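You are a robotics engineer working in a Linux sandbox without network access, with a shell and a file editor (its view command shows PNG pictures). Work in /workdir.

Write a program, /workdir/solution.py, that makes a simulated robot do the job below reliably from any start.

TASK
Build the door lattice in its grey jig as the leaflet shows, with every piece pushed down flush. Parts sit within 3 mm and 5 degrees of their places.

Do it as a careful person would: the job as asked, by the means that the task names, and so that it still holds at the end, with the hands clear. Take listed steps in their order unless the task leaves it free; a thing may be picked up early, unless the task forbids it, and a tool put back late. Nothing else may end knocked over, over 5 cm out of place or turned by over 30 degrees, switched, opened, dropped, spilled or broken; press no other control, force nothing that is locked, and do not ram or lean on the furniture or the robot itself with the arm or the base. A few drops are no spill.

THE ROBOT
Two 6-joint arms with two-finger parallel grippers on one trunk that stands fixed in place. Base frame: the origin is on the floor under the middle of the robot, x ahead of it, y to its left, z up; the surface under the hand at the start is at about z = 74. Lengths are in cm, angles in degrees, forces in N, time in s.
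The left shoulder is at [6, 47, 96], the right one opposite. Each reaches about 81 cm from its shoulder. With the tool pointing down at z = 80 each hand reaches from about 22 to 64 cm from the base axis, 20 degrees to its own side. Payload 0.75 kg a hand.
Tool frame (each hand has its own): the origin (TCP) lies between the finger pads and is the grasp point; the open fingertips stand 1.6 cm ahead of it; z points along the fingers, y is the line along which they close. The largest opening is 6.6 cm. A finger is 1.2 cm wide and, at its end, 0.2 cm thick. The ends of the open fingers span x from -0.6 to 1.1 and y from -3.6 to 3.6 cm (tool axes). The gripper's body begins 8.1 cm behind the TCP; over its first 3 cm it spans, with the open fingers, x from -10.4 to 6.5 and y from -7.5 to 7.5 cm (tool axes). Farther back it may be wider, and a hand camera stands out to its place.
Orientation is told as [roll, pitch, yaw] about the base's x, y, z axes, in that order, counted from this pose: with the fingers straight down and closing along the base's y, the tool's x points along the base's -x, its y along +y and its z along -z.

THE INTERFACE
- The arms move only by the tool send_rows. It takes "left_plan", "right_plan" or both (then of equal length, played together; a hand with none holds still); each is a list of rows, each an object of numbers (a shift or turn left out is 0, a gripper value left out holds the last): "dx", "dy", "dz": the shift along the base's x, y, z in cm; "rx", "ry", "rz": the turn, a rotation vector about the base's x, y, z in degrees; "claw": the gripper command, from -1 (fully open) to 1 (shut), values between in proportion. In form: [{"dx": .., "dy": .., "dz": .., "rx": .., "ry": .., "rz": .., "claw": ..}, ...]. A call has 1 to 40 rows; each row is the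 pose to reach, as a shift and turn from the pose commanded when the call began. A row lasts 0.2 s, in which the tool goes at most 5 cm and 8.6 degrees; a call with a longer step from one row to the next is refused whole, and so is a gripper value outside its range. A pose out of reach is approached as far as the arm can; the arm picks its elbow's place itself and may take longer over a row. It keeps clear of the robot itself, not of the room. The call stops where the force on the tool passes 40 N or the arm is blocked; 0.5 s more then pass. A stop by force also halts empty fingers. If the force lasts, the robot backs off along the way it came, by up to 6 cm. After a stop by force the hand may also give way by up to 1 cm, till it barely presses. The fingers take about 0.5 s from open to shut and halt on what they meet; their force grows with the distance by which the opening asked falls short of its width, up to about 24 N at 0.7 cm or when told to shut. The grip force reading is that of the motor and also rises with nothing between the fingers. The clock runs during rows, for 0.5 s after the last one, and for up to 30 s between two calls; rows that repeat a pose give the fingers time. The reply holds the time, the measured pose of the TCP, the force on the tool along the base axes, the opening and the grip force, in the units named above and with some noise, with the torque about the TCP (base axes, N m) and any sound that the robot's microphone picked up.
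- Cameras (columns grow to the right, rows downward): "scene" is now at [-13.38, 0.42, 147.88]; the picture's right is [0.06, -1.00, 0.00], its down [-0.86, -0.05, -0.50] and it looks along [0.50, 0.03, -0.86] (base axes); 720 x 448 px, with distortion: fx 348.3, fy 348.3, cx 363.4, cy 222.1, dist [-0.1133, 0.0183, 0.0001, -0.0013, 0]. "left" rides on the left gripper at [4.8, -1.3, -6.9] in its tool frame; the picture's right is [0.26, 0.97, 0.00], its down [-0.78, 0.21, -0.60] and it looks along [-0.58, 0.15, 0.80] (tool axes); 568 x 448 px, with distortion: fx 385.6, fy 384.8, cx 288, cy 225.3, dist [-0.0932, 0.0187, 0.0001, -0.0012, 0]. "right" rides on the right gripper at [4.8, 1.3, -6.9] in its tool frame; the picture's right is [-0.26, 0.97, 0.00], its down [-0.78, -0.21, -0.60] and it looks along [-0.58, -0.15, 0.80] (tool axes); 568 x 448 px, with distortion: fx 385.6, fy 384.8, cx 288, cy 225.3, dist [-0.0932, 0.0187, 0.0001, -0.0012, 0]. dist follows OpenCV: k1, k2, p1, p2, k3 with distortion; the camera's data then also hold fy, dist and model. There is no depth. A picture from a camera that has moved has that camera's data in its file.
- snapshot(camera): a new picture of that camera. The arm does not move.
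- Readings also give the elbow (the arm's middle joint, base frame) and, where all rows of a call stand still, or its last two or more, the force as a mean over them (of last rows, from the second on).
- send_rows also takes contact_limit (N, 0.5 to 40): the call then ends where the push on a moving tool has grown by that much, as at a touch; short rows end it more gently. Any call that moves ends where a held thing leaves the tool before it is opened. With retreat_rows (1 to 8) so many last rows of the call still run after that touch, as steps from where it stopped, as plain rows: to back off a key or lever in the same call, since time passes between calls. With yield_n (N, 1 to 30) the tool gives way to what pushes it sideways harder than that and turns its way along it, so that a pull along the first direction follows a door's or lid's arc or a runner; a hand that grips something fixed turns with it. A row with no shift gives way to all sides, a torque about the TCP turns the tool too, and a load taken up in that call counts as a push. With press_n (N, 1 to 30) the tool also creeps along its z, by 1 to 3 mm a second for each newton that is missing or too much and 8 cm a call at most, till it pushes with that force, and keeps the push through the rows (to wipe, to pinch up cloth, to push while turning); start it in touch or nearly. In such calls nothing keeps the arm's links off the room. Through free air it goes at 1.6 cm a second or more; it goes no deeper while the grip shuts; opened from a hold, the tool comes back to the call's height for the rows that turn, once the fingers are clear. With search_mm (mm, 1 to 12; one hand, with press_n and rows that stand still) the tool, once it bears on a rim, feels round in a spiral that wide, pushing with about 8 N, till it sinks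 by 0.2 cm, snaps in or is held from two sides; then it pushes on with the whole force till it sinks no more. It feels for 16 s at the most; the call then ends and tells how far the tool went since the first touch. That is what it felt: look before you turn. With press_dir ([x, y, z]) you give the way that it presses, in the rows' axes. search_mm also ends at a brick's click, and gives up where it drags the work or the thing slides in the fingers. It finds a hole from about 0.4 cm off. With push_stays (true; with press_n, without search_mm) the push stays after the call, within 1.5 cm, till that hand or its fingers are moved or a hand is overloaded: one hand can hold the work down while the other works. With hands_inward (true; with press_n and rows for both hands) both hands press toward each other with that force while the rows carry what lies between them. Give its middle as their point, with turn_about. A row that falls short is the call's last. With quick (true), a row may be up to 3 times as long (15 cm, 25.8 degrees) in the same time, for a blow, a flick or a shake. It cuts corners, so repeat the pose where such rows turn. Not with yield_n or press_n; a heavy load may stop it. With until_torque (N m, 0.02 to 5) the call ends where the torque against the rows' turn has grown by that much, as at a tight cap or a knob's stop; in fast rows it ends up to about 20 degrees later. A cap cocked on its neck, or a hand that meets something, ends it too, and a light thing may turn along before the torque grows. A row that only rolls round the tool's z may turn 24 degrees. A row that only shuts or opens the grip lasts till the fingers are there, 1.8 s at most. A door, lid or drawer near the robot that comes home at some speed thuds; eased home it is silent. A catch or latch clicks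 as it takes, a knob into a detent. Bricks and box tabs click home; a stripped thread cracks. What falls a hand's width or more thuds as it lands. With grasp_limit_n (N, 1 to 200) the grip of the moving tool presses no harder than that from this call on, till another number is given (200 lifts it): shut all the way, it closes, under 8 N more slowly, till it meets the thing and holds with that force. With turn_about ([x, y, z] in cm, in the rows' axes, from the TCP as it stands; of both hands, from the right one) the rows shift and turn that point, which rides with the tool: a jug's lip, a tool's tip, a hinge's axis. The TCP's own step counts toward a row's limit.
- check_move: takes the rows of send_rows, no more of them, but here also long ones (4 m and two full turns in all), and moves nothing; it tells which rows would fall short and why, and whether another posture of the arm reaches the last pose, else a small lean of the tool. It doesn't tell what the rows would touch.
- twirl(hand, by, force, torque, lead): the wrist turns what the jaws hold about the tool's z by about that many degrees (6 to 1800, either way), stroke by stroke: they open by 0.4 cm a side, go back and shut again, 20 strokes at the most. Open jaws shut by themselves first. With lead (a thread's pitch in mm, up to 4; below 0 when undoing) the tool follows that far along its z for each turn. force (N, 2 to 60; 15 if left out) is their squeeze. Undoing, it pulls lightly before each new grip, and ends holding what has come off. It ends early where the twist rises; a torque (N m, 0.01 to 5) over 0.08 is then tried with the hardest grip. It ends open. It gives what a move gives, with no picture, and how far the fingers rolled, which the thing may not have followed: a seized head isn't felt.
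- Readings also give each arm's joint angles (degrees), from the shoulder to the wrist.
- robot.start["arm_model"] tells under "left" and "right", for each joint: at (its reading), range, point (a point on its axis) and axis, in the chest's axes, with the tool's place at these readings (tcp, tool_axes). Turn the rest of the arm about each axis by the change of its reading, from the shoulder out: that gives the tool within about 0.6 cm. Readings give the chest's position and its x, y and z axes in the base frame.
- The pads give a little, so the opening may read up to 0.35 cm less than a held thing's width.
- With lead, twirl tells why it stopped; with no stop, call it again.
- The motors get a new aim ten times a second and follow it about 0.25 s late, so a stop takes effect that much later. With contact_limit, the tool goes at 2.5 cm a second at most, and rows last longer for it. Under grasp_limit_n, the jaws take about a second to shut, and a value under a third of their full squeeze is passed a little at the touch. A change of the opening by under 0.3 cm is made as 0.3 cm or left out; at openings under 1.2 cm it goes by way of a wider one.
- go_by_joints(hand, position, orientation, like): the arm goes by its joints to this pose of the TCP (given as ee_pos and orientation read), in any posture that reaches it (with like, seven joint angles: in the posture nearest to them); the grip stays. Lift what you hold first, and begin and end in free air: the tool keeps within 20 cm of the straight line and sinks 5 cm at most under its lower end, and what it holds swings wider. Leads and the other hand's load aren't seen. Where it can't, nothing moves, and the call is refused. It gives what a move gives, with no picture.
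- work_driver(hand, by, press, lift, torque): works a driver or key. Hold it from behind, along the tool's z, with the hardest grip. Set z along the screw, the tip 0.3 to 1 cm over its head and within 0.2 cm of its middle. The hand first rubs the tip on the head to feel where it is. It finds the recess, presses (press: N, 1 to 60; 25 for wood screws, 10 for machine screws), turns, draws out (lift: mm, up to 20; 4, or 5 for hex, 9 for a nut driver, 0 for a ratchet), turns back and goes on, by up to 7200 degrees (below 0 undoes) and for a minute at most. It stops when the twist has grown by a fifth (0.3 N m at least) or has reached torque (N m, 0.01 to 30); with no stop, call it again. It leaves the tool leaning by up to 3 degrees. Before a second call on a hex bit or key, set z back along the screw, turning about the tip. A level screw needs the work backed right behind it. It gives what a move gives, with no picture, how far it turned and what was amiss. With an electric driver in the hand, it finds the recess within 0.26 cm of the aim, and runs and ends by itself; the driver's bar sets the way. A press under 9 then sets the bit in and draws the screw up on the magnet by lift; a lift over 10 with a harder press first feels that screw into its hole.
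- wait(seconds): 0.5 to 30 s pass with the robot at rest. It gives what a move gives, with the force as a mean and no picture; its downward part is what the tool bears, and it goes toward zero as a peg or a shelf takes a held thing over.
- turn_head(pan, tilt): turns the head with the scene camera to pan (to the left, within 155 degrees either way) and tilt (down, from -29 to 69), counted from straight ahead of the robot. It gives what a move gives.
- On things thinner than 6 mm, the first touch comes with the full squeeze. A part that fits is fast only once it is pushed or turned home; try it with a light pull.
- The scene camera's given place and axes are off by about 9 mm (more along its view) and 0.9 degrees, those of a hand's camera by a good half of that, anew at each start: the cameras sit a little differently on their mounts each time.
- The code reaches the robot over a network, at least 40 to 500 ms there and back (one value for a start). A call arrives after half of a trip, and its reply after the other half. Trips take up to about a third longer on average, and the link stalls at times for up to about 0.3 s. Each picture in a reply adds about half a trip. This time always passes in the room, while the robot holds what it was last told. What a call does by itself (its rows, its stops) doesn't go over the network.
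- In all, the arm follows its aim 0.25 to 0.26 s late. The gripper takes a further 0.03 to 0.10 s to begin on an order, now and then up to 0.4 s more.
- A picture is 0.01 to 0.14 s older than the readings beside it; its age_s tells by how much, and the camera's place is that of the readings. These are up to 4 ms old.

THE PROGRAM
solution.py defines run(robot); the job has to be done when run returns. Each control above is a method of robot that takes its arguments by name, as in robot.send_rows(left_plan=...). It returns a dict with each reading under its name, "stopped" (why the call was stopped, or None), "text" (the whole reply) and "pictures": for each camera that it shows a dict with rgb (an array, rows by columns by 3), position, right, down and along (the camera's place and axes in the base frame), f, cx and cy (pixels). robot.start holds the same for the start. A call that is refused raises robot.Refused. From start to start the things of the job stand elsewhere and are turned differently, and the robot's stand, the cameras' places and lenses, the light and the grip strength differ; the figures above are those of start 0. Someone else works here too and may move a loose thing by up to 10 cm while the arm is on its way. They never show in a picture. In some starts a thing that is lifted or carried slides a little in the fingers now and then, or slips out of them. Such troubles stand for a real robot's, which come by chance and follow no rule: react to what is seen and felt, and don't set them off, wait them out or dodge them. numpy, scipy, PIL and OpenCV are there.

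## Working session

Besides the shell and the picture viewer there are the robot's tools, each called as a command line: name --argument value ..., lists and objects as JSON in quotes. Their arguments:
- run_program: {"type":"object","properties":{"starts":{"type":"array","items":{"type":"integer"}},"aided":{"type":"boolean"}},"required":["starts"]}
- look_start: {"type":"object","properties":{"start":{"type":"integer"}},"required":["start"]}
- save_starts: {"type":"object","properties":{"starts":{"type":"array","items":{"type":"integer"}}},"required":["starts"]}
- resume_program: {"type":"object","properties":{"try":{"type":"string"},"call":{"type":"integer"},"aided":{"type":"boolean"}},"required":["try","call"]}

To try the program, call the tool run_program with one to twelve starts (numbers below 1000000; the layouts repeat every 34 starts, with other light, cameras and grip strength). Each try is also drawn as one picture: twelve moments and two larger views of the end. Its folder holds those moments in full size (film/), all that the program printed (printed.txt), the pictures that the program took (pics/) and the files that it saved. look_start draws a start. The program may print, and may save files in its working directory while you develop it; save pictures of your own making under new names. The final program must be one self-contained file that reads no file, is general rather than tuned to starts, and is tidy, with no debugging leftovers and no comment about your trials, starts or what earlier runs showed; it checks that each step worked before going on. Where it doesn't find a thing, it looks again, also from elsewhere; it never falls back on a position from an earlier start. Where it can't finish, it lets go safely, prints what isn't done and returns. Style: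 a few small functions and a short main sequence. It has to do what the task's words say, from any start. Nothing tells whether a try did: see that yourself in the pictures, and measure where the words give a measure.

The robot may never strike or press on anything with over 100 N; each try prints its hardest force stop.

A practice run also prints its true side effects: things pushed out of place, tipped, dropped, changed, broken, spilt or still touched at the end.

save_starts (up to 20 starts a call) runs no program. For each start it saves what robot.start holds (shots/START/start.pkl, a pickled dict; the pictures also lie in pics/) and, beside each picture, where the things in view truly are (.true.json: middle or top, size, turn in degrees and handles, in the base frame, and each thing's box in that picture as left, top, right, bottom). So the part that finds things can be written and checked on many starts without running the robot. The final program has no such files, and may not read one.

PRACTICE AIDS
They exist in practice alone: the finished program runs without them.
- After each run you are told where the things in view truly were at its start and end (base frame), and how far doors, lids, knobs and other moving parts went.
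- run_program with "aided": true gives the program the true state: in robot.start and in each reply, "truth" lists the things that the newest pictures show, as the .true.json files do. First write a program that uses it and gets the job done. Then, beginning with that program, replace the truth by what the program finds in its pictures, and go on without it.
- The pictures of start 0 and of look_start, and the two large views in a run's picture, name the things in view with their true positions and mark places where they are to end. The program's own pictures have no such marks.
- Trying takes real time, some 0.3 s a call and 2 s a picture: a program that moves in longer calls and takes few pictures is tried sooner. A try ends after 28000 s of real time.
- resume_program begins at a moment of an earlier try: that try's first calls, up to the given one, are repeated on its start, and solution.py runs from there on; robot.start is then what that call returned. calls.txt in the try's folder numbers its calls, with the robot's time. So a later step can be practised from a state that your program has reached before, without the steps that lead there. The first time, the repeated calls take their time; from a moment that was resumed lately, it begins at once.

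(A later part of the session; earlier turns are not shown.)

```bash
cd /workdir && cat src/50_holds.py src/60_bench.py
```

```text
# ------------------------------------------------------------------------------------ ways to hold

CARRY_LEVEL, DECK_EDGE = 3.0, 22.8
HAND_CORNERS = [(6.5, 0, -5.7), (0, 7.7, -8), (0, -7.7, -8), (-10.4, 0, -10.3)]
FINGER_RIMS = [np.r_[ring, (ring[::2] + ring[1::2]) / 2] for ring in finger_blocks()[0]]
FINGER_POINTS = np.linspace(*FINGER_RIMS, 6).reshape(-1, 3)


class Hold:
    """A way to hold a piece: the tool's pose in the piece's frame, and the width between the pads."""

    def __init__(self, roll, tip, yaw, lean, span, gap, cost):
        self.roll, self.side = roll, pose(rx=roll)
        self.tool = self.side @ raised(hand_pose(tip, yaw, lean), 0.48 * np.sin(np.radians(lean)))
        self.span, self.gap, self.is_tight, self.cost = span, gap, gap < 0.6, cost + (lean / 25) ** 2
        self.in_lap, self.key = yaw % 180 == 90 and tip[0] > 0, (roll, *np.round(tip[:2], 1).tolist(), yaw, lean)


def holds(piece, roll):
    """Holds from the side that the roll turns up; those from the top lie on the piece's +x half.

    They go across the piece; or, with a finger in an upturned lap, along it, so that the hand may lean across."""
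    strip, (width, height) = piece.kind == 'strip', piece.section(roll)
    level = max(height / 2 - 1.05, 0.05 - height / 2)
    spots = [1.0 * piece.laps_up, 1.4, 2.0, 2.7] if strip else [0, 1.5, 5.2, 6.7, 8.0]
    for lean in (0, 10, 20, 25, 30, 34, 38, 41, 44):
        ahead = 0.45 * np.cos(np.radians(lean)) * min(lean / 20, 1)
        for way in (1, -1):
            if piece.is_ring:
                for back in (0, 0.7, 1.3):
                    yield Hold(roll, (0, -way * back, level), 90 * way, lean, width, 1.4, back)
                yield Hold(roll, (0, 0, level), 45 * way, lean, RING_FLATS, 0.68, 8)
                continue
            for x in [sign * x for x in spots[1:] for sign in (1, -1)] if roll else spots:
                yield Hold(roll, (x, 0, level), 90 - 90 * way, lean, width, 1.2, abs(x) / (3 if strip else 6))
            if piece.laps_up and not roll:
                start, end = (width / 2 + PLAY if strip else lap_cuts()[-1]), piece.length / 2
                tip = (start + end) / 2, way * ahead, 0.1
                yield Hold(0, tip, 90 * way, lean, end - start, 0.5 if strip else 0.7, 10)


def askew(piece, along=0.0, aside=0.0, up=0.0, swing=0.0, tilt=0.0):
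    """A pose close to a place. Its far end may swing aside and tilt up by some more cm."""
    end = pose(piece.length / 2)
    pitch, yaw = np.degrees([tilt / piece.length, -swing / piece.length])
    return pose(along, aside, up) @ end @ pose(ry=pitch, rz=yaw) @ inv(end)


def room(arm, tool):
    """How far inside its range the arm is at a pose; below zero if its hand is too near the bench or the robot."""
    corners = carry(tool, HAND_CORNERS)
    for (x, y, z), (ahead, _, _) in zip(corners, carry(arm.jig, corners)):
        ground = 0.7 if max(abs(x), abs(y)) < 15.5 else -0.2 if x > -15.5 else TABLE + HEIGHT
        if z < ground + 0.25 or z < 8 and ahead < DECK_EDGE - 0.6 * max(z, 0):
            return -1
    return slack(arm.joints(tool))


def effort(arm, tool):
    """How awkward a pose is for an arm."""
    least = room(arm, tool)
    if least <= 0:
        return np.inf
    stretched = least < 6 and room(arm, pose(*-0.5 * arm.inward(tool)) @ tool) < 0
    return 4 / (least + 1) + 2 * stretched + abs(arm.joints(tool)[5]) / 150


def inside(things, points, margin=0.0):
    """Which of the points lie in any of the things."""
    found = np.zeros(len(points), bool)
    for shape, at in things:
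        local = carry(inv(at), points)
        for normals, offsets in shape.planes:
            found |= (local @ normals.T < offsets + margin).all(1)
    return found


def clashes(things, tool, opening, margin=0.0):
    """Whether the fingers would be in something."""
    points = np.concatenate([carry(at, FINGER_POINTS - (0, 0, 0.15)) for _, at in fingers(tool, opening)])
    return inside(things, points, margin).any()


class Leg:
    """One trip of a piece in one hand; turn tells which of its like ends or sides is held."""

    def __init__(self, cost=np.inf, arm=None, hold=None, turn=None, goal=None):
        self.cost, self.arm, self.hold, self.turn, self.goal = cost, arm, hold, turn, goal


def best_leg(arms, piece, roll, source, goals, things=()):
    """The cheapest arm and hold that reach a piece both at the source and at one of the goals."""
    best = Leg()
    for hold in sorted(holds(piece, roll), key=lambda hold: hold.cost):
        for arm in arms if hold.cost < best.cost else ():
            last, k = min((effort(arm, raised(goal, 0.8) @ hold.tool), k) for k, goal in enumerate(goals))
            for turn in piece.turns[:1 if roll else None] if hold.cost + last < best.cost else ():
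                grasp = source @ turn @ hold.tool
                cost = hold.cost + last + effort(arm, grasp) + 0.3 * piece.tried.count((arm.side, hold.key))
                if cost < best.cost and not clashes(things, grasp, hold.span + hold.gap):
                    best = Leg(cost, arm, hold, turn, goals[k])
    return best


def stopovers(piece, roll, yaws):
    """Poses on the free mat in front of the jig, which both arms reach."""
    return [pose(-20 + piece.is_bar, 0, TABLE + piece.section(roll)[1] / 2, rz=yaw) @ pose(rx=-roll)
            for yaw in yaws if yaw % 180 == 90 or not piece.is_bar]


def onward_legs(bench, arms, piece, roll, source, things):
    """The best trip of a piece straight to its place, and those by way of the mat."""
    if roll:
        return [best_leg(arms, piece, roll, source, stopovers(piece, roll, (0, 90, 180, 270)), things)]
    legs = [best_leg(arms, piece, 0, source, piece.alike(piece.place), things)]
    for stop in stopovers(piece, 0, (90, 0, 45, 135)) if legs[0].cost > 7 else ():
        legs.append(best_leg(arms, piece, 0, source, piece.alike(stop), things))
        legs[-1].cost += 3 + best_leg(bench.arms, piece, 0, stop, piece.alike(piece.place)).cost
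    return legs


def next_roll(roll):
    return 0 if roll % 180 else 90


def meeting_legs(bench, piece, roll):
    """For each arm, the best trip that shows the other hand the next side of a fallen piece."""
    legs = []
    for arm in bench.arms:
        yaw = 0 if (roll - next_roll(roll)) * arm.sign < 0 else 180
        meeting = pose(-19, 0, CARRY_LEVEL, rx=45 * arm.sign) @ pose(rz=yaw) @ pose(rx=-next_roll(roll))
        legs.append(best_leg([arm], piece, roll, piece.untwisted(), [meeting], bench.things(piece)))
    return legs


def cheapest(piece, legs):
    """The best of some legs, or None if none of them will do."""
    leg = min(legs, key=lambda leg: leg.cost)
    if leg.cost == np.inf:
        return None
    piece.tried.append((leg.arm.side, leg.hold.key))
    print(piece.name, leg.arm.side, leg.hold.key, leg.goal[:3, 3], round(leg.cost, 1))  # DEBUG
    return leg


# ------------------------------------------------------------------------------------ the bench

SURE = 0.77
LOOKOUTS = [(14, -33), (-18, -28), (0, -35), (0, 0), (-20, 0), (0, -18), (0, 26), (-20, 24), (-5, -48)]


class Bench:
    """The two arms and what they know of the pieces."""

    def __init__(self, robot):
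        self.robot, self.pieces = robot, kit()
        self.arms = [Arm(robot, 'left'), Arm(robot, 'right')]

    def things(self, but=None):
        return BENCH + [(piece.shape, piece.at) for piece in self.pieces if piece is not but and not piece.lost]

    def other(self, arm):
        return self.arms[arm is self.arms[0]]

    def park(self, arm):
        """Takes a hand out of the way."""
        rest = hand_pose((-20, 36 * arm.sign, 18), -20 * arm.sign)
        arm.recover()
        if norm(change(arm.tool(), rest)[:3]) > 3:
            arm.move(arm.above(8), rest, pace=3)

    def clear(self):
        """Lets go of whatever the hands may hold, and takes them away."""
        for arm in sorted(self.arms, key=lambda arm: arm.tip()[2]):
            for _ in range(3):
                with suppress(Trouble):
                    arm.grip(min(arm.opening + 0.6, FULL_OPENING))
                    self.park(arm)
                    break

    def survey(self):
        """Finds the jig, and lets each arm learn its way about it."""
        for arm in self.arms:
            arm.jump(hand_pose((36, 38 * arm.sign, 96), -20 * arm.sign))
        for pan, tilt in ((0, 48), (-6, 42), (6, 54), (0, 36)):
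            self.robot.turn_head(pan=pan, tilt=tilt)
            jig = find_jig(View(self.robot.snapshot(camera='scene')['pictures']['scene']), self.things())
            if jig is not None:
                break
        else:
            raise Trouble('the jig does not show')
        for arm in self.arms:
            arm.jig = jig
        for arm in self.arms:
            calibrate(arm, self.things())
            self.park(arm)

    def watch(self, arm, point, distance=30):
        """Turns a free hand's camera on a point."""
        way = (point - arm.mount(arm.model)[:3, 3]) * [1, 1, 0]
        back, height = norm(way) - np.clip(norm(way) - 0.83 * distance, 24, 56), 8 + 0.28 * distance
        tool = hand_pose((0, 0, 0), 0, np.clip(heading((height, back)) - 36, -20, 30))
        tool = pose(rz=heading(way) - heading((tool @ arm.camera)[:3, 2])) @ tool
        tool = pose(*point - back * unit(way) + (0, 0, height) - (tool @ arm.camera)[:3, 3]) @ tool
        if norm(change(arm.tool(), tool)[:3]) > 1.5 or arm.opening < 6:
            if arm.tip()[2] < 3:
                arm.move(arm.above(4), pace=1)
            arm.move(arm.above(5), tool, pace=3, opening=FULL_OPENING)

    def look(self, arm, piece):
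        """A picture from a hand, with its camera placed by the other things that are known."""
        arm.rest()
        view = arm.snapshot()
        shades = view.shades + self.other(arm).body()
        view.shades = shades + [(piece.shape, piece.at)]
        first = view.at  # DEBUG
        fit_camera(view, self.things(piece), (0.04,) * 3 + (0.1,) * 3, (3, 2))
        print('    look', arm.side, six(inv(first) @ view.at))  # DEBUG
        view.shades = shades
        return view

    def views(self, piece, point, distance=30):
        """Pictures of a point from both hands."""
        for arm in sorted(self.arms, key=lambda arm: norm(arm.tip() - point)):
            self.watch(arm, point, distance)
        return [self.look(arm, piece) for arm in self.arms]

    def could_lie(self, piece, at):
        """Whether the piece, in this pose, would rest on something and not be buried in another one."""
        things, core = self.things(piece), carry(at, piece.core)
        return inside(things, core - (0, 0, 0.5), 0.6).any() and inside(things[len(BENCH):], core, 0.1).mean() < 0.5

    def measure(self, piece, views, guesses, spread, least=SURE):
        """Looks for the piece near some guessed poses; gives the share of its edges that show, or 0 if too few do."""
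        at, share = locate(views, self.things(piece), piece.shape, guesses, spread)
        print('    measure', piece.name, round(share, 2), six(inv(guesses[0]) @ at), six(at))  # DEBUG
        keep(piece.name, views, self.things(piece) + [(piece.shape, at)])  # DEBUG
        if share <= least or piece.lost and not self.could_lie(piece, at):
            return 0
        piece.at = at
        return share

    def confirm(self, piece, arm):
        """Makes sure, from close by, that the piece still lies where it did."""
        self.park(self.other(arm))
        self.watch(arm, piece.at[:3, 3], 24 if piece.is_bar else 18)
        guesses = [piece.at @ pose(rx=roll) for roll in ((0, 180) if piece.strayed and not piece.is_ring else (0,))]
        least = 0.45 if piece.strayed else 0.7
        piece.lost = not self.measure(piece, [self.look(arm, piece)], guesses, piece.spread(0.3, 0.2, 0.02), least)
        piece.strayed = False
        return not piece.lost

    def inspect(self, piece):
        """Sees how the piece sits in its place."""
        views = self.views(piece, piece.place[:3, 3])
        guesses = [raised(piece.place, height) for height in (0, 0.45, 0.9, 1.35)] + [piece.at]
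        piece.lost = not (self.measure(piece, views, guesses, piece.spread(0.2, 0.1, 0.35)) or
                          self.measure(piece, views, guesses, piece.spread(0.6, 0.5, 0.5)))
        if not piece.lost and piece.is_flush():
            piece.at = raised(piece.place, max(piece.misfit()[1].mean(), 0))

    def seek(self, piece, x, y):
        """Seeks the piece's colour around a point; gives the views, and the poses in which it may lie there."""
        for _ in range(2):
            views = self.views(piece, np.array([x, y, -0.5]))
            maps = [evidence(view, self.things(piece), piece.kind) for view in views]
            at, score = search_colour(views, maps, piece.core, pose(x, y, -0.5), np.array([8, 8, 1, 3, 4, 60]))
            print('    seek', piece.name, round(x, 1), round(y, 1), round(score, 2), six(at))  # DEBUG
            if score < 0.4:
                return views, []
            if norm(at[:2, 3] - (x, y)) < 5:
                break
            x, y = at[:2, 3]
        spots = [at] if self.could_lie(piece, at) else [at] + [view.slid(at, TABLE + 0.4) for view in views]
        rolls = (0,) if piece.is_ring else range(0, 360, 90 if piece.is_bar else 45)
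        return views, [spot @ pose(along, rx=roll)
                       for spot, roll, along in product(spots, rolls, (-1.5, 0, 1.5) if piece.is_bar else (0,))]

    def find(self, piece):
        """Looks for a piece where it was last known to be, then around there, then all over the mat."""
        last, spread = piece.at[:2, 3], piece.spread(0.6, 0.5, 0.5)
        below = pose(*last, -0.9, rz=heading(piece.at[:2, 0]))
        best = self.measure(piece, self.views(piece, below[:3, 3]), [below, piece.at], spread, 0.65)
        for x, y in [last, *LOOKOUTS] if best < SURE else ():
            views, guesses = self.seek(piece, x, y)
            if guesses:
                best = self.measure(piece, views, guesses, spread + (0, 0, 0, 6, 0, 0), best or 0.55) or best
            if best:
                break
        piece.lost, piece.strayed = not best, True
        if piece.lost:
            raise Trouble(f'{piece.name} is nowhere to be seen')
```

```bash
cd /workdir && cat src/70_moves.py src/80_main.py
```

```text
# ------------------------------------------------------------------------------------ handling a piece

PADS = pose(*TIP - (0, 0, 0.5))
SLIDE = np.array([0.3, 0.05, 0.3, 0.2, 3, 0.2])
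KEEP_OFF = Shape('robot', [box(-2.3, 2.3, -3, 3, -3, 3)])


class Grip:
    """A piece in a hand, on its way to the goal of a leg."""

    def __init__(self, bench, piece, leg):
        self.bench, self.piece, self.arm, self.hold = bench, piece, leg.arm, leg.hold
        self.turn, self.goal, self.held = leg.turn, leg.goal, inv(leg.hold.tool)
        self.place, self.push = {}, dict(ahead=0, left=0, down=0)

    def backed(self, tool, by):
        """A pose of the tool, drawn back from the side on which it holds the piece."""
        return pose(*by * (tool @ self.held @ self.hold.side)[:3, 2]) @ tool

    def thread(self, grasp):
        """Leads a finger into the lap, as the hand's camera shows it, on the slant of its back; gives the grasp."""
        arm, piece = self.arm, self.piece
        arm.rest()
        view = arm.snapshot()
        at, share = locate([view], self.bench.things(piece), piece.shape, [piece.at], piece.spread(0.2, 0.12, 0.12))
        print('    thread', piece.name, round(share, 2), six(inv(piece.at) @ at), six(at))  # DEBUG
        keep(piece.name, [view], self.bench.things(piece) + [(piece.shape, at)])  # DEBUG
        outward = (grasp @ self.held)[:3, 0]
        if share > 0.55:
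            grasp = pose(*outward * (outward @ (at - piece.at)[:3, 3])) @ grasp
        entry = pose(*0.05 * outward) @ grasp
        arm.settle(self.backed(entry, 1.1), (0.25, 0.08, 0.2), tries=7)
        arm.move(self.backed(entry, 0.45), pose(*0.15 * outward) @ grasp, pace=0.15)
        print('      threaded', six(inv(arm.tool()) @ grasp), arm.opening)  # DEBUG
        return grasp

    def close(self, source):
        """Closes the fingers on the piece."""
        arm, hold = self.arm, self.hold
        grasp = source @ self.turn @ hold.tool
        arm.move(arm.above(4), self.backed(grasp, max(CARRY_LEVEL + 1 - source[2, 3], 4)), self.backed(grasp, 2),
                 opening=hold.span + hold.gap)
        arm.settle(self.backed(grasp, 1.3), 0.2)
        if hold.is_tight:
            grasp = self.thread(grasp)
        else:
            arm.move(grasp, pace=0.2)
        arm.grip(0, rows=5, grasp_limit_n=200)
        self.held = pose(*six(inv(arm.tool()) @ grasp) * [1, 0, 1, 0, 1, 0]) @ self.held
        print('      gripped', arm.opening, six(inv(arm.tool()) @ grasp))  # DEBUG
        self.check()

    def lift(self):
        self.arm.move(raised(self.arm.tool(), 1), pace=0.3)
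        self.follow()
        self.arm.move(raised(self.arm.tool(), max(CARRY_LEVEL - self.piece.at[2, 3], 0)), pace=1)

    def holds_it(self):
        return -0.3 < self.arm.opening - self.hold.span < 0.15

    def check(self):
        if not self.holds_it():
            raise Trouble(f'{self.piece.name} is not in the fingers')

    def bring(self):
        """Carries the piece above its goal; gives whether the hand could set it there as it now holds it."""
        arm, above = self.arm, raised(self.goal, CARRY_LEVEL - self.goal[2, 3]) @ inv(self.held)
        extra = 0 if norm(change(arm.tool(), above)[:2]) < 1.5 else 3 if self.piece.is_bar else 1
        rise = max(CARRY_LEVEL + extra - (arm.tool() @ self.held)[2, 3], 0)
        arm.move(raised(arm.tool(), rise), raised(above, extra), above)
        if not self.sight() and self.piece.is_bar:
            return False
        tool = raised(self.goal, 0.8) @ inv(self.held)
        return room(arm, pose(*0.25 * arm.inward(tool)) @ tool) > -0.5

    def sight(self):
        """Sees with both cameras how the piece lies in the fingers, between which it may slide and pivot."""
        bench, piece = self.bench, self.piece
        self.check()
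        bench.watch(bench.other(self.arm), self.goal[:3, 3] + (0, 0, 1.5), 33)
        self.follow()
        views = [bench.look(arm, piece) for arm in (bench.other(self.arm), self.arm)]
        self.check()
        pads, between = views[1].at @ inv(self.arm.camera) @ PADS, inv(PADS) @ self.held
        at, share = max((locate(views, bench.things(piece), piece.shape.moved(between), [pads], SLIDE * k)
                         for k in (1, 3)), key=lambda fit: fit[1])
        seen = share > (0.52 if piece.is_bar else 0.4)
        print('    sight', piece.name, round(share, 2), six(inv(pads) @ at), six(at @ between))  # DEBUG
        keep(piece.name, views, bench.things(piece) + [(piece.shape, at @ between)])  # DEBUG
        if seen:
            self.held = inv(self.arm.tool()) @ at @ between
            self.follow()
        return seen

    def follow(self):
        self.piece.at = self.arm.tool() @ self.held

    def tool(self):
        side = self.hold.side
        return self.goal @ side @ askew(self.piece, **self.place) @ inv(self.held @ side)

    def is_last(self):
        return norm((self.goal - self.piece.place)[:3, 3]) < 0.01

    def height(self):
        """How far the piece stands above its goal, at the fingers."""
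        spot = inv(self.held) @ pose(*TIP)
        return (self.arm.tool() @ self.held @ spot - self.goal @ spot)[2, 3]

    def force(self):
        return self.goal[:3, :3] @ [self.push['ahead'], self.push['left'], -self.push['down']]

    def hover(self, **place):
        self.place, self.push = place, dict(ahead=0, left=0, down=0)
        self.arm.settle(self.tool(), 0.15)

    def go(self, pace=0.15, **steps):
        """Steers the piece through places near its goal, and with pushes (N); gives its height."""
        way, forces = [], []
        for values in np.broadcast(*steps.values(), [0]):
            start, force = self.tool(), self.force()
            for name, value in zip(steps, values):
                (self.push if name in self.push else self.place)[name] = value
            rows = self.arm.path(start, self.tool(), pace, 1 + norm(self.force() - force) / 3)
            way += rows
            forces += list(np.linspace(force, self.force(), len(rows) + 1)[1:])
        self.arm.send(self.arm.led(way, forces))
        print('      go', *[f'{k}={np.array(v).round(2)}' for k, v in steps.items()], '->', six(inv(self.goal) @ self.arm.tool() @ self.held), round(self.height(), 2))  # DEBUG
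        return self.height()

    def work_down(self, level, tries, crosswise=True, press=3.0):
        """Pushes the piece down to a level; where it sticks, it is rubbed to and fro ever harder."""
        size, strokes = 0, np.array([[1, -1, 0, 0, 0], [0, 0, 1, -1, 0]] if crosswise else [[1, -1, 0], [0, 0, 0]])
        for _ in range(tries):
            before = self.height()
            if before < level:
                break
            self.go(up=max(before - 0.15, -0.1), down=press)
            if size:
                rub = min(0.5 * (size + 1), 2.2) * strokes
                self.go(along=0.2 * strokes[0], aside=0.2 * strokes[1], ahead=rub[0], left=rub[1], pace=0.1)
            size += self.height() > before - 0.1
        return self.height() < level

    def ease(self):
        self.go(up=self.height(), ahead=0, left=0, down=0)

    def loosen(self):
        self.arm.grip(self.hold.span + 0.22)

    def shake_down(self, up=None):
        """Pushes the loose bar from side to side between the fingers, so that it drops where it fits."""
        self.go(up=up or 0.3 - carry(self.goal @ inv(self.held), TIP)[2] + 0.48 * abs(self.hold.tool[2, 0]),
                aside=[0, 0.4, -0.4, 0.35, -0.35, 0], swing=[0, 0, 0, 0.2, 0.2, 0], pace=0.18)

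    def let_go(self):
        self.arm.grip(self.hold.span + (0.2 if self.hold.is_tight else 0.5))
        self.arm.move(self.backed(self.arm.tool(), 2.5), pace=0.4)


def set_down(grip):
    grip.bring()
    grip.hover(up=0.4)
    grip.go(up=-0.15, pace=0.1)
    grip.piece.at = grip.goal


def seat_lower_bar(grip):
    """One end drops in first; the bar is pushed home against it, always to the left, and the other end follows."""
    left = np.sign(grip.goal[1, 0])
    grip.hover(along=-0.25 * left, up=1.2)
    grip.loosen()
    grip.shake_down()
    grip.arm.grip(0, rows=5, grasp_limit_n=5)
    grip.go(along=[0.4 * left, 0.1 * left])
    grip.loosen()
    grip.shake_down()


def seat_far_bar(grip):
    """Held by one end, the bar feels for the far pocket first, then for the near one."""
    grip.hover(along=0.3, up=1.5, tilt=-0.2)
    grip.go(up=1.4, swing=[0, 0.7, -0.7, 0.4, 0], tilt=[-0.9, -1.0, -1.2, -1.4, -1.4], pace=0.05)
    grip.go(along=-0.35, up=1.3, tilt=-1.3)
    for _ in range(4):
        if grip.go(up=0.3, tilt=-0.3, aside=[0, 0.6, -0.6, 0], swing=[0, -0.6, 0.6, 0]) < 0.25:
            break


def seat_upper_bar(grip):
    """The laps feel for those of the lower bars; slow sweeps to the side bring these into line."""
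    grip.hover(up=1.9)
    grip.work_down(1.0, 4)
    for aside in (0.3, -0.3, 0.45, -0.45, 0.6, -0.6):
        if grip.height() < 1.1:
            break
        grip.go(up=grip.height() - 0.2, down=2.5, aside=aside, pace=0.05)
    grip.go(aside=0, pace=0.05)
    grip.work_down(1.0, 3)
    grip.ease()


def seat_in_cell(grip):
    """Lowered level into its cell, the piece is rubbed till it sinks into the mouth of its joints."""
    grip.hover(up=2.0)
    grip.go(up=1.05, pace=0.1)
    grip.work_down(1.3, 5, press=2)
    grip.ease()


def insert(grip):
    """Brings a piece into its joints; gives whether it may be let go there."""
    piece = grip.piece
    for _ in range(3):
        if not grip.bring():
            break
        if piece.is_bar:
            (seat_upper_bar if not piece.laps_up else seat_far_bar if grip.hold.in_lap else seat_lower_bar)(grip)
            piece.at = grip.goal
            return True
        seat_in_cell(grip)
        grip.sight()
        if piece.has_entered():
            return True
    return False


def put_aside(grip):
    """Sets a piece that has shifted in the fingers down on the mat, to be taken anew."""
    grip.arm.recover()
    grip.bench.park(grip.bench.other(grip.arm))
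    goals = stopovers(grip.piece, grip.hold.roll, range(0, 360, 45))
    grip.goal = min(goals, key=lambda goal: effort(grip.arm, goal @ inv(grip.held)))
    set_down(grip)


def hand_over(giver):
    """The other hand takes a fallen piece from its next side, a quarter turn nearer to upright; gives its grip."""
    bench, piece = giver.bench, giver.piece
    giver.bring()
    busy = piece.at @ pose(carry(inv(giver.held), TIP)[0])
    leg = cheapest(piece, onward_legs(bench, [bench.other(giver.arm)], piece, next_roll(giver.hold.roll), piece.at,
                                      [(KEEP_OFF, busy)]))
    if not leg:
        raise Trouble(f'the other hand does not reach {piece.name}')
    taker = Grip(bench, piece, leg)
    try:
        taker.close(piece.at)
    except Trouble:
        taker.let_go()
        raise
    giver.let_go()
    bench.park(giver.arm)
    return taker


def carry_piece(bench, piece):
    """Takes a piece one leg nearer to its place."""
    roll = piece.roll()
    leg = cheapest(piece, meeting_legs(bench, piece, roll) if roll else
                   onward_legs(bench, bench.arms, piece, 0, piece.untwisted(), bench.things(piece)))
    if not leg:
        return shove(bench, piece)
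    if not bench.confirm(piece, leg.arm) or piece.roll() != roll:
        return
    grip, placed = Grip(bench, piece, leg), False
    try:
        grip.close(piece.untwisted())
        grip.lift()
        checkpoint(piece.name + ' held', bench, grip)  # DEBUG
        if roll:
            grip = hand_over(grip)
        if not grip.is_last():
            set_down(grip)
        elif insert(grip):
            placed = True
        else:
            put_aside(grip)
    except Trouble:
        grip.follow()
        if not grip.holds_it():
            raise
        put_aside(grip)
    grip.let_go()
    if placed:
        bench.inspect(piece)


# ------------------------------------------------------------------------------------ pushing flush

def pointers(arms, spot, yaws, best_yaw=0):
    """The arms and tool poses that press on a spot with the lowest edge of the fingertips, the most upright first."""
    ways = []
    for arm in arms:
        for lean in (0, 10, 15, 20, 25, 30, 35, 40, 44):
            for yaw in yaws:
                tool = hand_pose(spot, yaw, lean) @ pose(x=-0.48 * (lean > 0))
                least = min(room(arm, tool), room(arm, raised(tool, 2)))
                if least > 1.5:
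                    ways.append((lean / 10 + 8 / least + abs((yaw - best_yaw + 90) % 180 - 90) / 200, arm, tool))
    return [way[1:] for way in sorted(ways, key=lambda way: way[0])]


def shoves(piece):
    """Spots behind the ends of a piece, each with a way along the jig's walls that leads out to the free mat."""
    middle, half = piece.at[:3, 3], piece.thickness() / 2
    for end in sorted(carry(piece.at, piece.ends), key=lambda end: -end[0]):
        back = pose(*end, rz=np.clip(90 * np.round(heading(end - middle) / 90), -90, 90))
        ahead = -back[:3, 0]
        out = 18 - 6 * ahead[0] - (2 * middle - end) @ ahead if np.abs(middle[:2]).max() > 13 else 0
        ups, asides = np.linspace(0.1 - half, half - 0.15, 3), (0, 0.5, -0.5, 0.9, -0.9)
        for length, up, aside in product((max(out, 5), 4), ups, asides):
            yield carry(back, (0.7 + half, aside, up)), length * ahead


def shove_paths(bench, piece):
    """Arms, and ways for their fingertips, that would meet the piece from behind and nothing else."""
    itself, others = [(piece.shape, piece.at)], bench.things(piece)
    for spot, way in shoves(piece):
        for arm, tool in pointers(bench.arms, spot, range(-90, 91, 30), heading(way) + 90)[:50]:
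            steps = [pose(*share * way) @ tool for share in np.linspace(0, 1, int(norm(way)) + 2)]
            if (not clashes(itself, tool, 0) and any(clashes(itself, step, 0, -0.12) for step in steps[1:4]) and
                    all(room(arm, step) > 0 and not clashes(others, step, 0, 0.2) for step in steps)):
                yield arm, tool, way


def shove(bench, piece):
    """Where the fingers cannot get round a piece, their tips shove it to a better spot."""
    arm, tool, way = next(islice(shove_paths(bench, piece), piece.tried.count('shove'), None), (None,) * 3)
    if arm is None:
        raise Trouble(f'no hand reaches {piece.name}')
    piece.tried.append('shove')
    print(piece.name, arm.side, 'drag', carry(tool, TIP), way, six(tool @ DOWN)[3:], 0)  # DEBUG
    bench.park(bench.other(arm))
    arm.move(arm.above(4), raised(tool, 6), raised(tool, 3), opening=0)
    arm.settle(raised(tool, 2.3), 0.12)
    arm.move(raised(tool, 0.9), pace=0.2)
    print('      dragging', change(raised(tool, 0.9), arm.tool()))  # DEBUG
    if change(tool, arm.tool())[2] > 1.3:
        raise Trouble(f'the fingers do not get behind {piece.name}')
    arm.move(tool, pace=0.2)
    arm.send(arm.led(arm.path(tool, pose(*way) @ tool, 0.4)), contact_limit=20)
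    print('      dragged', change(pose(*way) @ tool, arm.tool()))  # DEBUG
    arm.move(pose(*-0.5 * unit(way)) @ raised(arm.tool(), 3), pace=0.5)
    piece.at, piece.lost = pose(*way - unit(way)) @ piece.at, True


def press(arm, tool, opening, height, most):
    """Comes down with the fingertips on a piece of some height, and pushes ever harder toward a pose."""
    arm.move(arm.above(4), raised(tool, 3.3), opening=opening)
    arm.settle(raised(tool, height + 0.5), 0.12)
    for force in (2, 9, 16, most, most):
        way = arm.path(arm.tool(), raised(tool, max(height - 0.2, 0)), 0.15, 4)
        pushed = np.linalg.lstsq(arm.levers(way[-1]), arm.strain / SOFTNESS, rcond=None)[0]
        arm.send(arm.led(way, np.linspace(pushed, (0, 0, -force), len(way))))
        *stray, height = change(tool, arm.tool())[:3]
        print('      press', force, (arm.tool() - tool)[:3, 3])  # DEBUG
        if force > 15 and height < 0.08 or force > 5 and norm(stray) > 0.35:
            break
    arm.move(raised(tool, 3), pace=0.5)


def push(bench, piece, spot, most):
    """One push on a spot of the piece's top, or as near to it as a hand can reach."""
    both_tips = piece.is_ring and not spot.any()
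    for share in (1,) if piece.is_ring else (1, 0.92, 0.85, 0.65, 0.45):
        top = share * spot + (0, 0, HEIGHT / 2)
        flush = carry(piece.place, top)
        for arm, tool in pointers(bench.arms, flush, (-45, 45) if both_tips else range(-90, 91, 15)):
            print('   push', piece.name, arm.side, top, six(tool @ DOWN)[3:], most)  # DEBUG
            bench.park(bench.other(arm))
            return press(arm, tool, 4.2 * both_tips, max(carry(piece.aligned(), top)[2] - flush[2], 0.1), most)


def push_spots(piece):
    """Where to push next, as the piece then sits: first in the middle, then where it is highest or sticks."""
    def highest(out):
        return out * unit(piece.ends[piece.misfit()[1].argmax()])

    if np.ptp(piece.misfit()[1]) < 0.4:
        yield highest(0.8 if piece.kind == 'strip' and piece.laps_up else 0)
    if piece.is_bar and not piece.laps_up:
        for _ in range(2):
            joint = highest(OUTER)
            yield from (joint, -joint, 0 * joint)
            for _ in range(4):
                yield highest(INNER)
    else:
        for _ in range(5):
            yield highest(OUTER if piece.is_bar else 2.2)


def push_home(bench, piece):
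    """Pushes, ever harder, and looks in turn; gives False if the piece does not give way."""
    for turn, spot in enumerate(push_spots(piece)):
        push(bench, piece, spot, min(26 + 2 * turn, 32))
        bench.inspect(piece)
        if piece.lost or piece.is_flush() or not piece.has_entered():
            return True
    return False


# ------------------------------------------------------------------------------------ the job

ATTEMPTS = 12


def push_risen(bench, pieces):
    """Looks over pieces that were put in, and pushes those down again that no longer sit flush."""
    views = bench.views(bench.pieces[0], np.zeros(3), 38)
    for piece in pieces:
        bench.measure(piece, views, [piece.at, raised(piece.at, 0.45)], piece.spread(0.05, 0.05, 0.2), 0.7)
    for piece in pieces:
        if not piece.is_flush(0.2):
            print('RISEN', piece.name, piece.misfit())  # DEBUG
            bench.inspect(piece)
            if not piece.lost and not piece.is_flush():
                push_home(bench, piece)
            piece.lost = False


def install(bench, piece):
    """Does whatever the piece needs next, as the pictures show it, till it sits flush."""
    jammed = False
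    for attempt in range(ATTEMPTS):
        try:
            if attempt == ATTEMPTS // 2:
                push_risen(bench, bench.pieces[:bench.pieces.index(piece)])
            if piece.lost:
                bench.find(piece)
            if piece.is_flush(0.28 if jammed else 0.17):
                return
            if piece.has_entered() and not jammed:
                jammed = not push_home(bench, piece)
            else:
                jammed = False
                carry_piece(bench, piece)
        except Trouble as trouble:
            print(f'{piece.name}: {trouble}')
            piece.lost = True
            bench.clear()
    raise Trouble(f'{piece.name} does not go in')


def build(bench):
    try:
        for piece in bench.pieces:
            install(bench, piece)
            checkpoint(piece.name + ' done', bench)  # DEBUG
        push_risen(bench, bench.pieces)
    finally:
        bench.clear()


def run(robot):
    bench = Bench(robot)
    try:
        bench.survey()
        build(bench)
    except Trouble as trouble:
        print(f'Stopped: {trouble}.')
    left = [piece.name for piece in bench.pieces if piece.lost or not piece.is_flush(0.28)]
    print(f'Not flush in the jig: {", ".join(left)}.' if left else 'All pieces sit flush in the jig.')
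```

```bash
cd /workdir && cat dev/e12.py dev/mk.py dev/final.py dev/k3.py dev/k7.py; ls dev; ls runs | tail -20; du -sh runs; df -h . | tail -1
```

```text
def main(robot):
    job(robot)
    say(DBG[-1], 'calls', Spy.n, 'stops', sum('STOP' in l or 'SAYS' in l for l in DBG), [l for l in DBG if l.startswith(('RISEN', 'Stopped')) or ': ' in l[:10]])
# mk.py experiment [run point]
import sys,glob,pickle,base64,zlib,py_compile
state=None
for run,point in zip(sys.argv[2::2],sys.argv[3::2]):
    L=pickle.load(open('/workdir/runs/'+run+'/log.pkl','rb')); raw=L[5][point]; n=pickle.loads(raw)['n']
    r=[m for m in L[1] if m['n']<=n][-1]['r']
    state=(state or [])+[(r['left_ee_pos']+r['right_ee_pos'],base64.b64encode(zlib.compress(raw)).decode())]; print('resume',run,'call',n)
s=''.join(open(f).read() for f in sorted(glob.glob('/workdir/src/[1-8]*.py')))+open('/workdir/dev/hook.py').read()+f'STATE = {state!r}\n'+open(sys.argv[1]).read()
open('/workdir/solution.py','w').write(s); py_compile.compile('/workdir/solution.py',doraise=True)
# final.py [out] : the build without log lines, and a static check of it
import glob,ast,sys,builtins,re,symtable
s=''.join(l for f in sorted(glob.glob('/workdir/src/[1-8]*.py')) for l in open(f) if '# DEBUG' not in l)
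out=sys.argv[1] if len(sys.argv)>1 else '/workdir/solution.py'
open(out,'w').write(s); tree=ast.parse(s)
top=symtable.symtable(s,'s','exec'); G={x.get_name() for x in top.get_symbols() if x.is_assigned() or x.is_imported()}
def walk(t):
    for x in t.get_symbols():
        if x.is_global() and x.is_referenced() and x.get_name() not in G and not hasattr(builtins,x.get_name()): print('UNDEFINED',t.get_name(),x.get_name())
    for c in t.get_children(): walk(c)
walk(top)
for f in ast.walk(tree):
    if isinstance(f,ast.FunctionDef):
        N=[n for n in ast.walk(f) if isinstance(n,ast.Name)]; loads={n.id for n in N if isinstance(n.ctx,ast.Load)}
        for v in {n.id for n in N if isinstance(n.ctx,ast.Store)}|{a.arg for a in f.args.args}:
            if v not in loads and v not in '_ self': print('unused local',f.name,v)
loads={n.id for n in ast.walk(tree) if isinstance(n,ast.Name) and isinstance(n.ctx,ast.Load)}|{n.attr for n in ast.walk(tree) if isinstance(n,ast.Attribute) and isinstance(n.ctx,ast.Load)}
for v in G|{f.name for f in ast.walk(tree) if isinstance(f,ast.FunctionDef)}|{n.attr for n in ast.walk(tree) if isinstance(n,ast.Attribute) and isinstance(n.ctx,ast.Store)}:
    if v not in loads and v not in('run','__init__'): print('unused',v)
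L=s.split('\n'); print(len(L),'lines; over 120:',[i+1 for i,l in enumerate(L) if len(l)>120])
print('long functions',[(f.name,f.end_lineno-f.lineno+1) for f in ast.walk(tree) if isinstance(f,ast.FunctionDef) and f.end_lineno-f.lineno>21])
# k3.py run piece [max lines] : the story of one piece
import sys,re
sys.path.insert(0,'/workdir/dev')
import numpy as np
from scipy.spatial.transform import Rotation as R
L=open(f'/workdir/runs/{sys.argv[1]}/dbg.txt').read().split('\n'); name=sys.argv[2]; N=int(sys.argv[3]) if len(sys.argv)>3 else 30
def P(s):
    v=np.array(s.split(),float); M=R.from_rotvec(v[3:],degrees=True).as_matrix()
    return f'({v[0]:.1f},{v[1]:.1f},{v[2]:.2f} y{np.degrees(np.arctan2(M[1,0],M[0,0])):.0f} p{np.degrees(np.arcsin(M[2,0])):.0f} r{np.degrees(np.arctan2(M[2,1],M[2,2])):.0f})'
on=False; out=[]; 
for i,l in enumerate(L):
    if re.match(name+' (left|right)',l) or (not on and (l.startswith('    measure '+name) or l.startswith('    seek '+name))): on=True
    if on and (l.startswith('POINT '+name+' done') or l.startswith('GAVE UP')): break
    if not on: continue
    b=re.findall(r'\[([^\]]*)\]',l)
    if re.match(name+' (left|right) drag',l): out.append('DRAG '+l.split()[2][0]+' '+re.sub(' +',' ',' | '.join(b)))
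    elif re.match(name+' (left|right)',l): out.append(l[len(name)+1:].split('[')[0]+'->'+','.join(b[0].split()[:2])+' c'+l.split()[-1]+':')
    elif not out: out.append('')
    if l.startswith('    measure') or l.startswith('    sight'): out[-1]+=f' {l.split()[0][0].upper()}{L[i+1].split()[1]} {l.split()[3]}{P(b[1])}'
    elif l.startswith('      drag'): out[-1]+=' d'+re.sub(' +',' ',' '.join(b[0].split()[:3]))
    elif l.startswith('    thread'): out[-1]+=' TH'+l.split()[3]+' '+' '.join(b[0].split()[:3])
    elif l.startswith('    seek'): out[-1]+=' k'+l.split()[5]
    elif l.startswith('DROP'): out[-1]+=' DROP'+P(b[0])
    elif l.startswith('      gripped'): out[-1]+=' g'+l.split()[1]
    elif l.startswith('   push'): out[-1]+=' P'
    elif 'STOP' in l or 'SAYS' in l: out[-1]+=' !!'+l.strip()[:110]
    elif l.startswith(name+':'): out[-1]+=' T:'+l.split(': ')[1][-22:]
print('==',*sys.argv[1:3]); print('\n'.join(o[:520] for o in out[:N]))
# bar 5 in all logged runs: lower bars' y and roll, then go heights, pushes
import re,glob,sys,numpy as np
from scipy.spatial.transform import Rotation as R
def P(s):
    v=np.array(s.split(),float); M=R.from_rotvec(v[3:],degrees=True).as_matrix(); return v[:3],M
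for f in sorted(glob.glob('/workdir/runs/0*/dbg.txt')):
    if int(f.split('/')[-2][:3])<int(sys.argv[1]): continue
    L=open(f).read().split('\n'); low={}; out=[]; on=False
    for l in L:
        b=re.findall(r'\[([^\]]*)\]',l); m=re.match(r'    measure bar ([1-4]) ',l)
        if m and not on: p,M=P(b[1]); low[m[1]]=f'{p[1]:+.2f}/{np.degrees(M[0,2]):+.0f}'
        if re.match(r'bar 5 (left|right)',l): on=True; out.append('|'); go=0
        if not on: continue
        if l.startswith(('POINT bar 5 done','GAVE','bar 6')): break
        if l.startswith('      go'): go+=1; h=l.split()[-1]
        if l.startswith('   push'): out.append('P')
        if l.startswith('    measure bar 5'):
            p,M=P(b[1])
            if abs(p[1]-10.2)<1 and (out[-1]=='P' or go): out.append((f'g{go}:' if go else '')+f'{p[2]+.1:.2f}'); go=0
    if out: print(f.split('/')[-2].replace('start',''),*low.values(),' '.join(o for o in out if o!='P')[:150])
a10.py
a11.py
a12.py
a13.py
a14.py
a5.py
a6.py
a7.py
a8.py
a9.py
an1.py
an2.py
an3.py
an4.py
base0.py
base1.py
c1.py
cam.py
e1.py
e10.py
e11.py
e12.py
e13.py
e14.py
e15.py
e16.py
e2.py
e3.py
e4.py
e5.py
e6.py
e7.py
e8.py
e9.py
edge.py
ends.py
f1.py
f2.py
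final.py
fit1.py
fit2.py
fit3.py
fit4.py
fit5.py
fr.py
fr2.py
fr3.py
g1.py
g2.py
g3.py
hook.py
j1.py
j2.py
k1.py
k2.py
k3.py
k4.py
k5.py
k6.py
k7.py
kin.py
m1.py
m2.py
mk.py
mk.sh
mock.py
mont.py
off.py
p1.py
p2.py
pp.sh
r1.py
s2.py
seen.py
seq.py
showlog.py
t1.py
t2.py
t3.py
t4.py
t5.py
t6.py
t7.py
t8.py
util.py
z2.py
zoom.py
042_start76
042_start77
043_start78
043_start79
043_start80
043_start81
043_start82
043_start83
043_start84
043_start85
043_start86
043_start87
044_start71
044_start73
044_start75
044_start76
044_start77
044_start78
044_start83
044_start86
5.6G	runs
/dev/vda        252G  7.2G   74G   9% /
```

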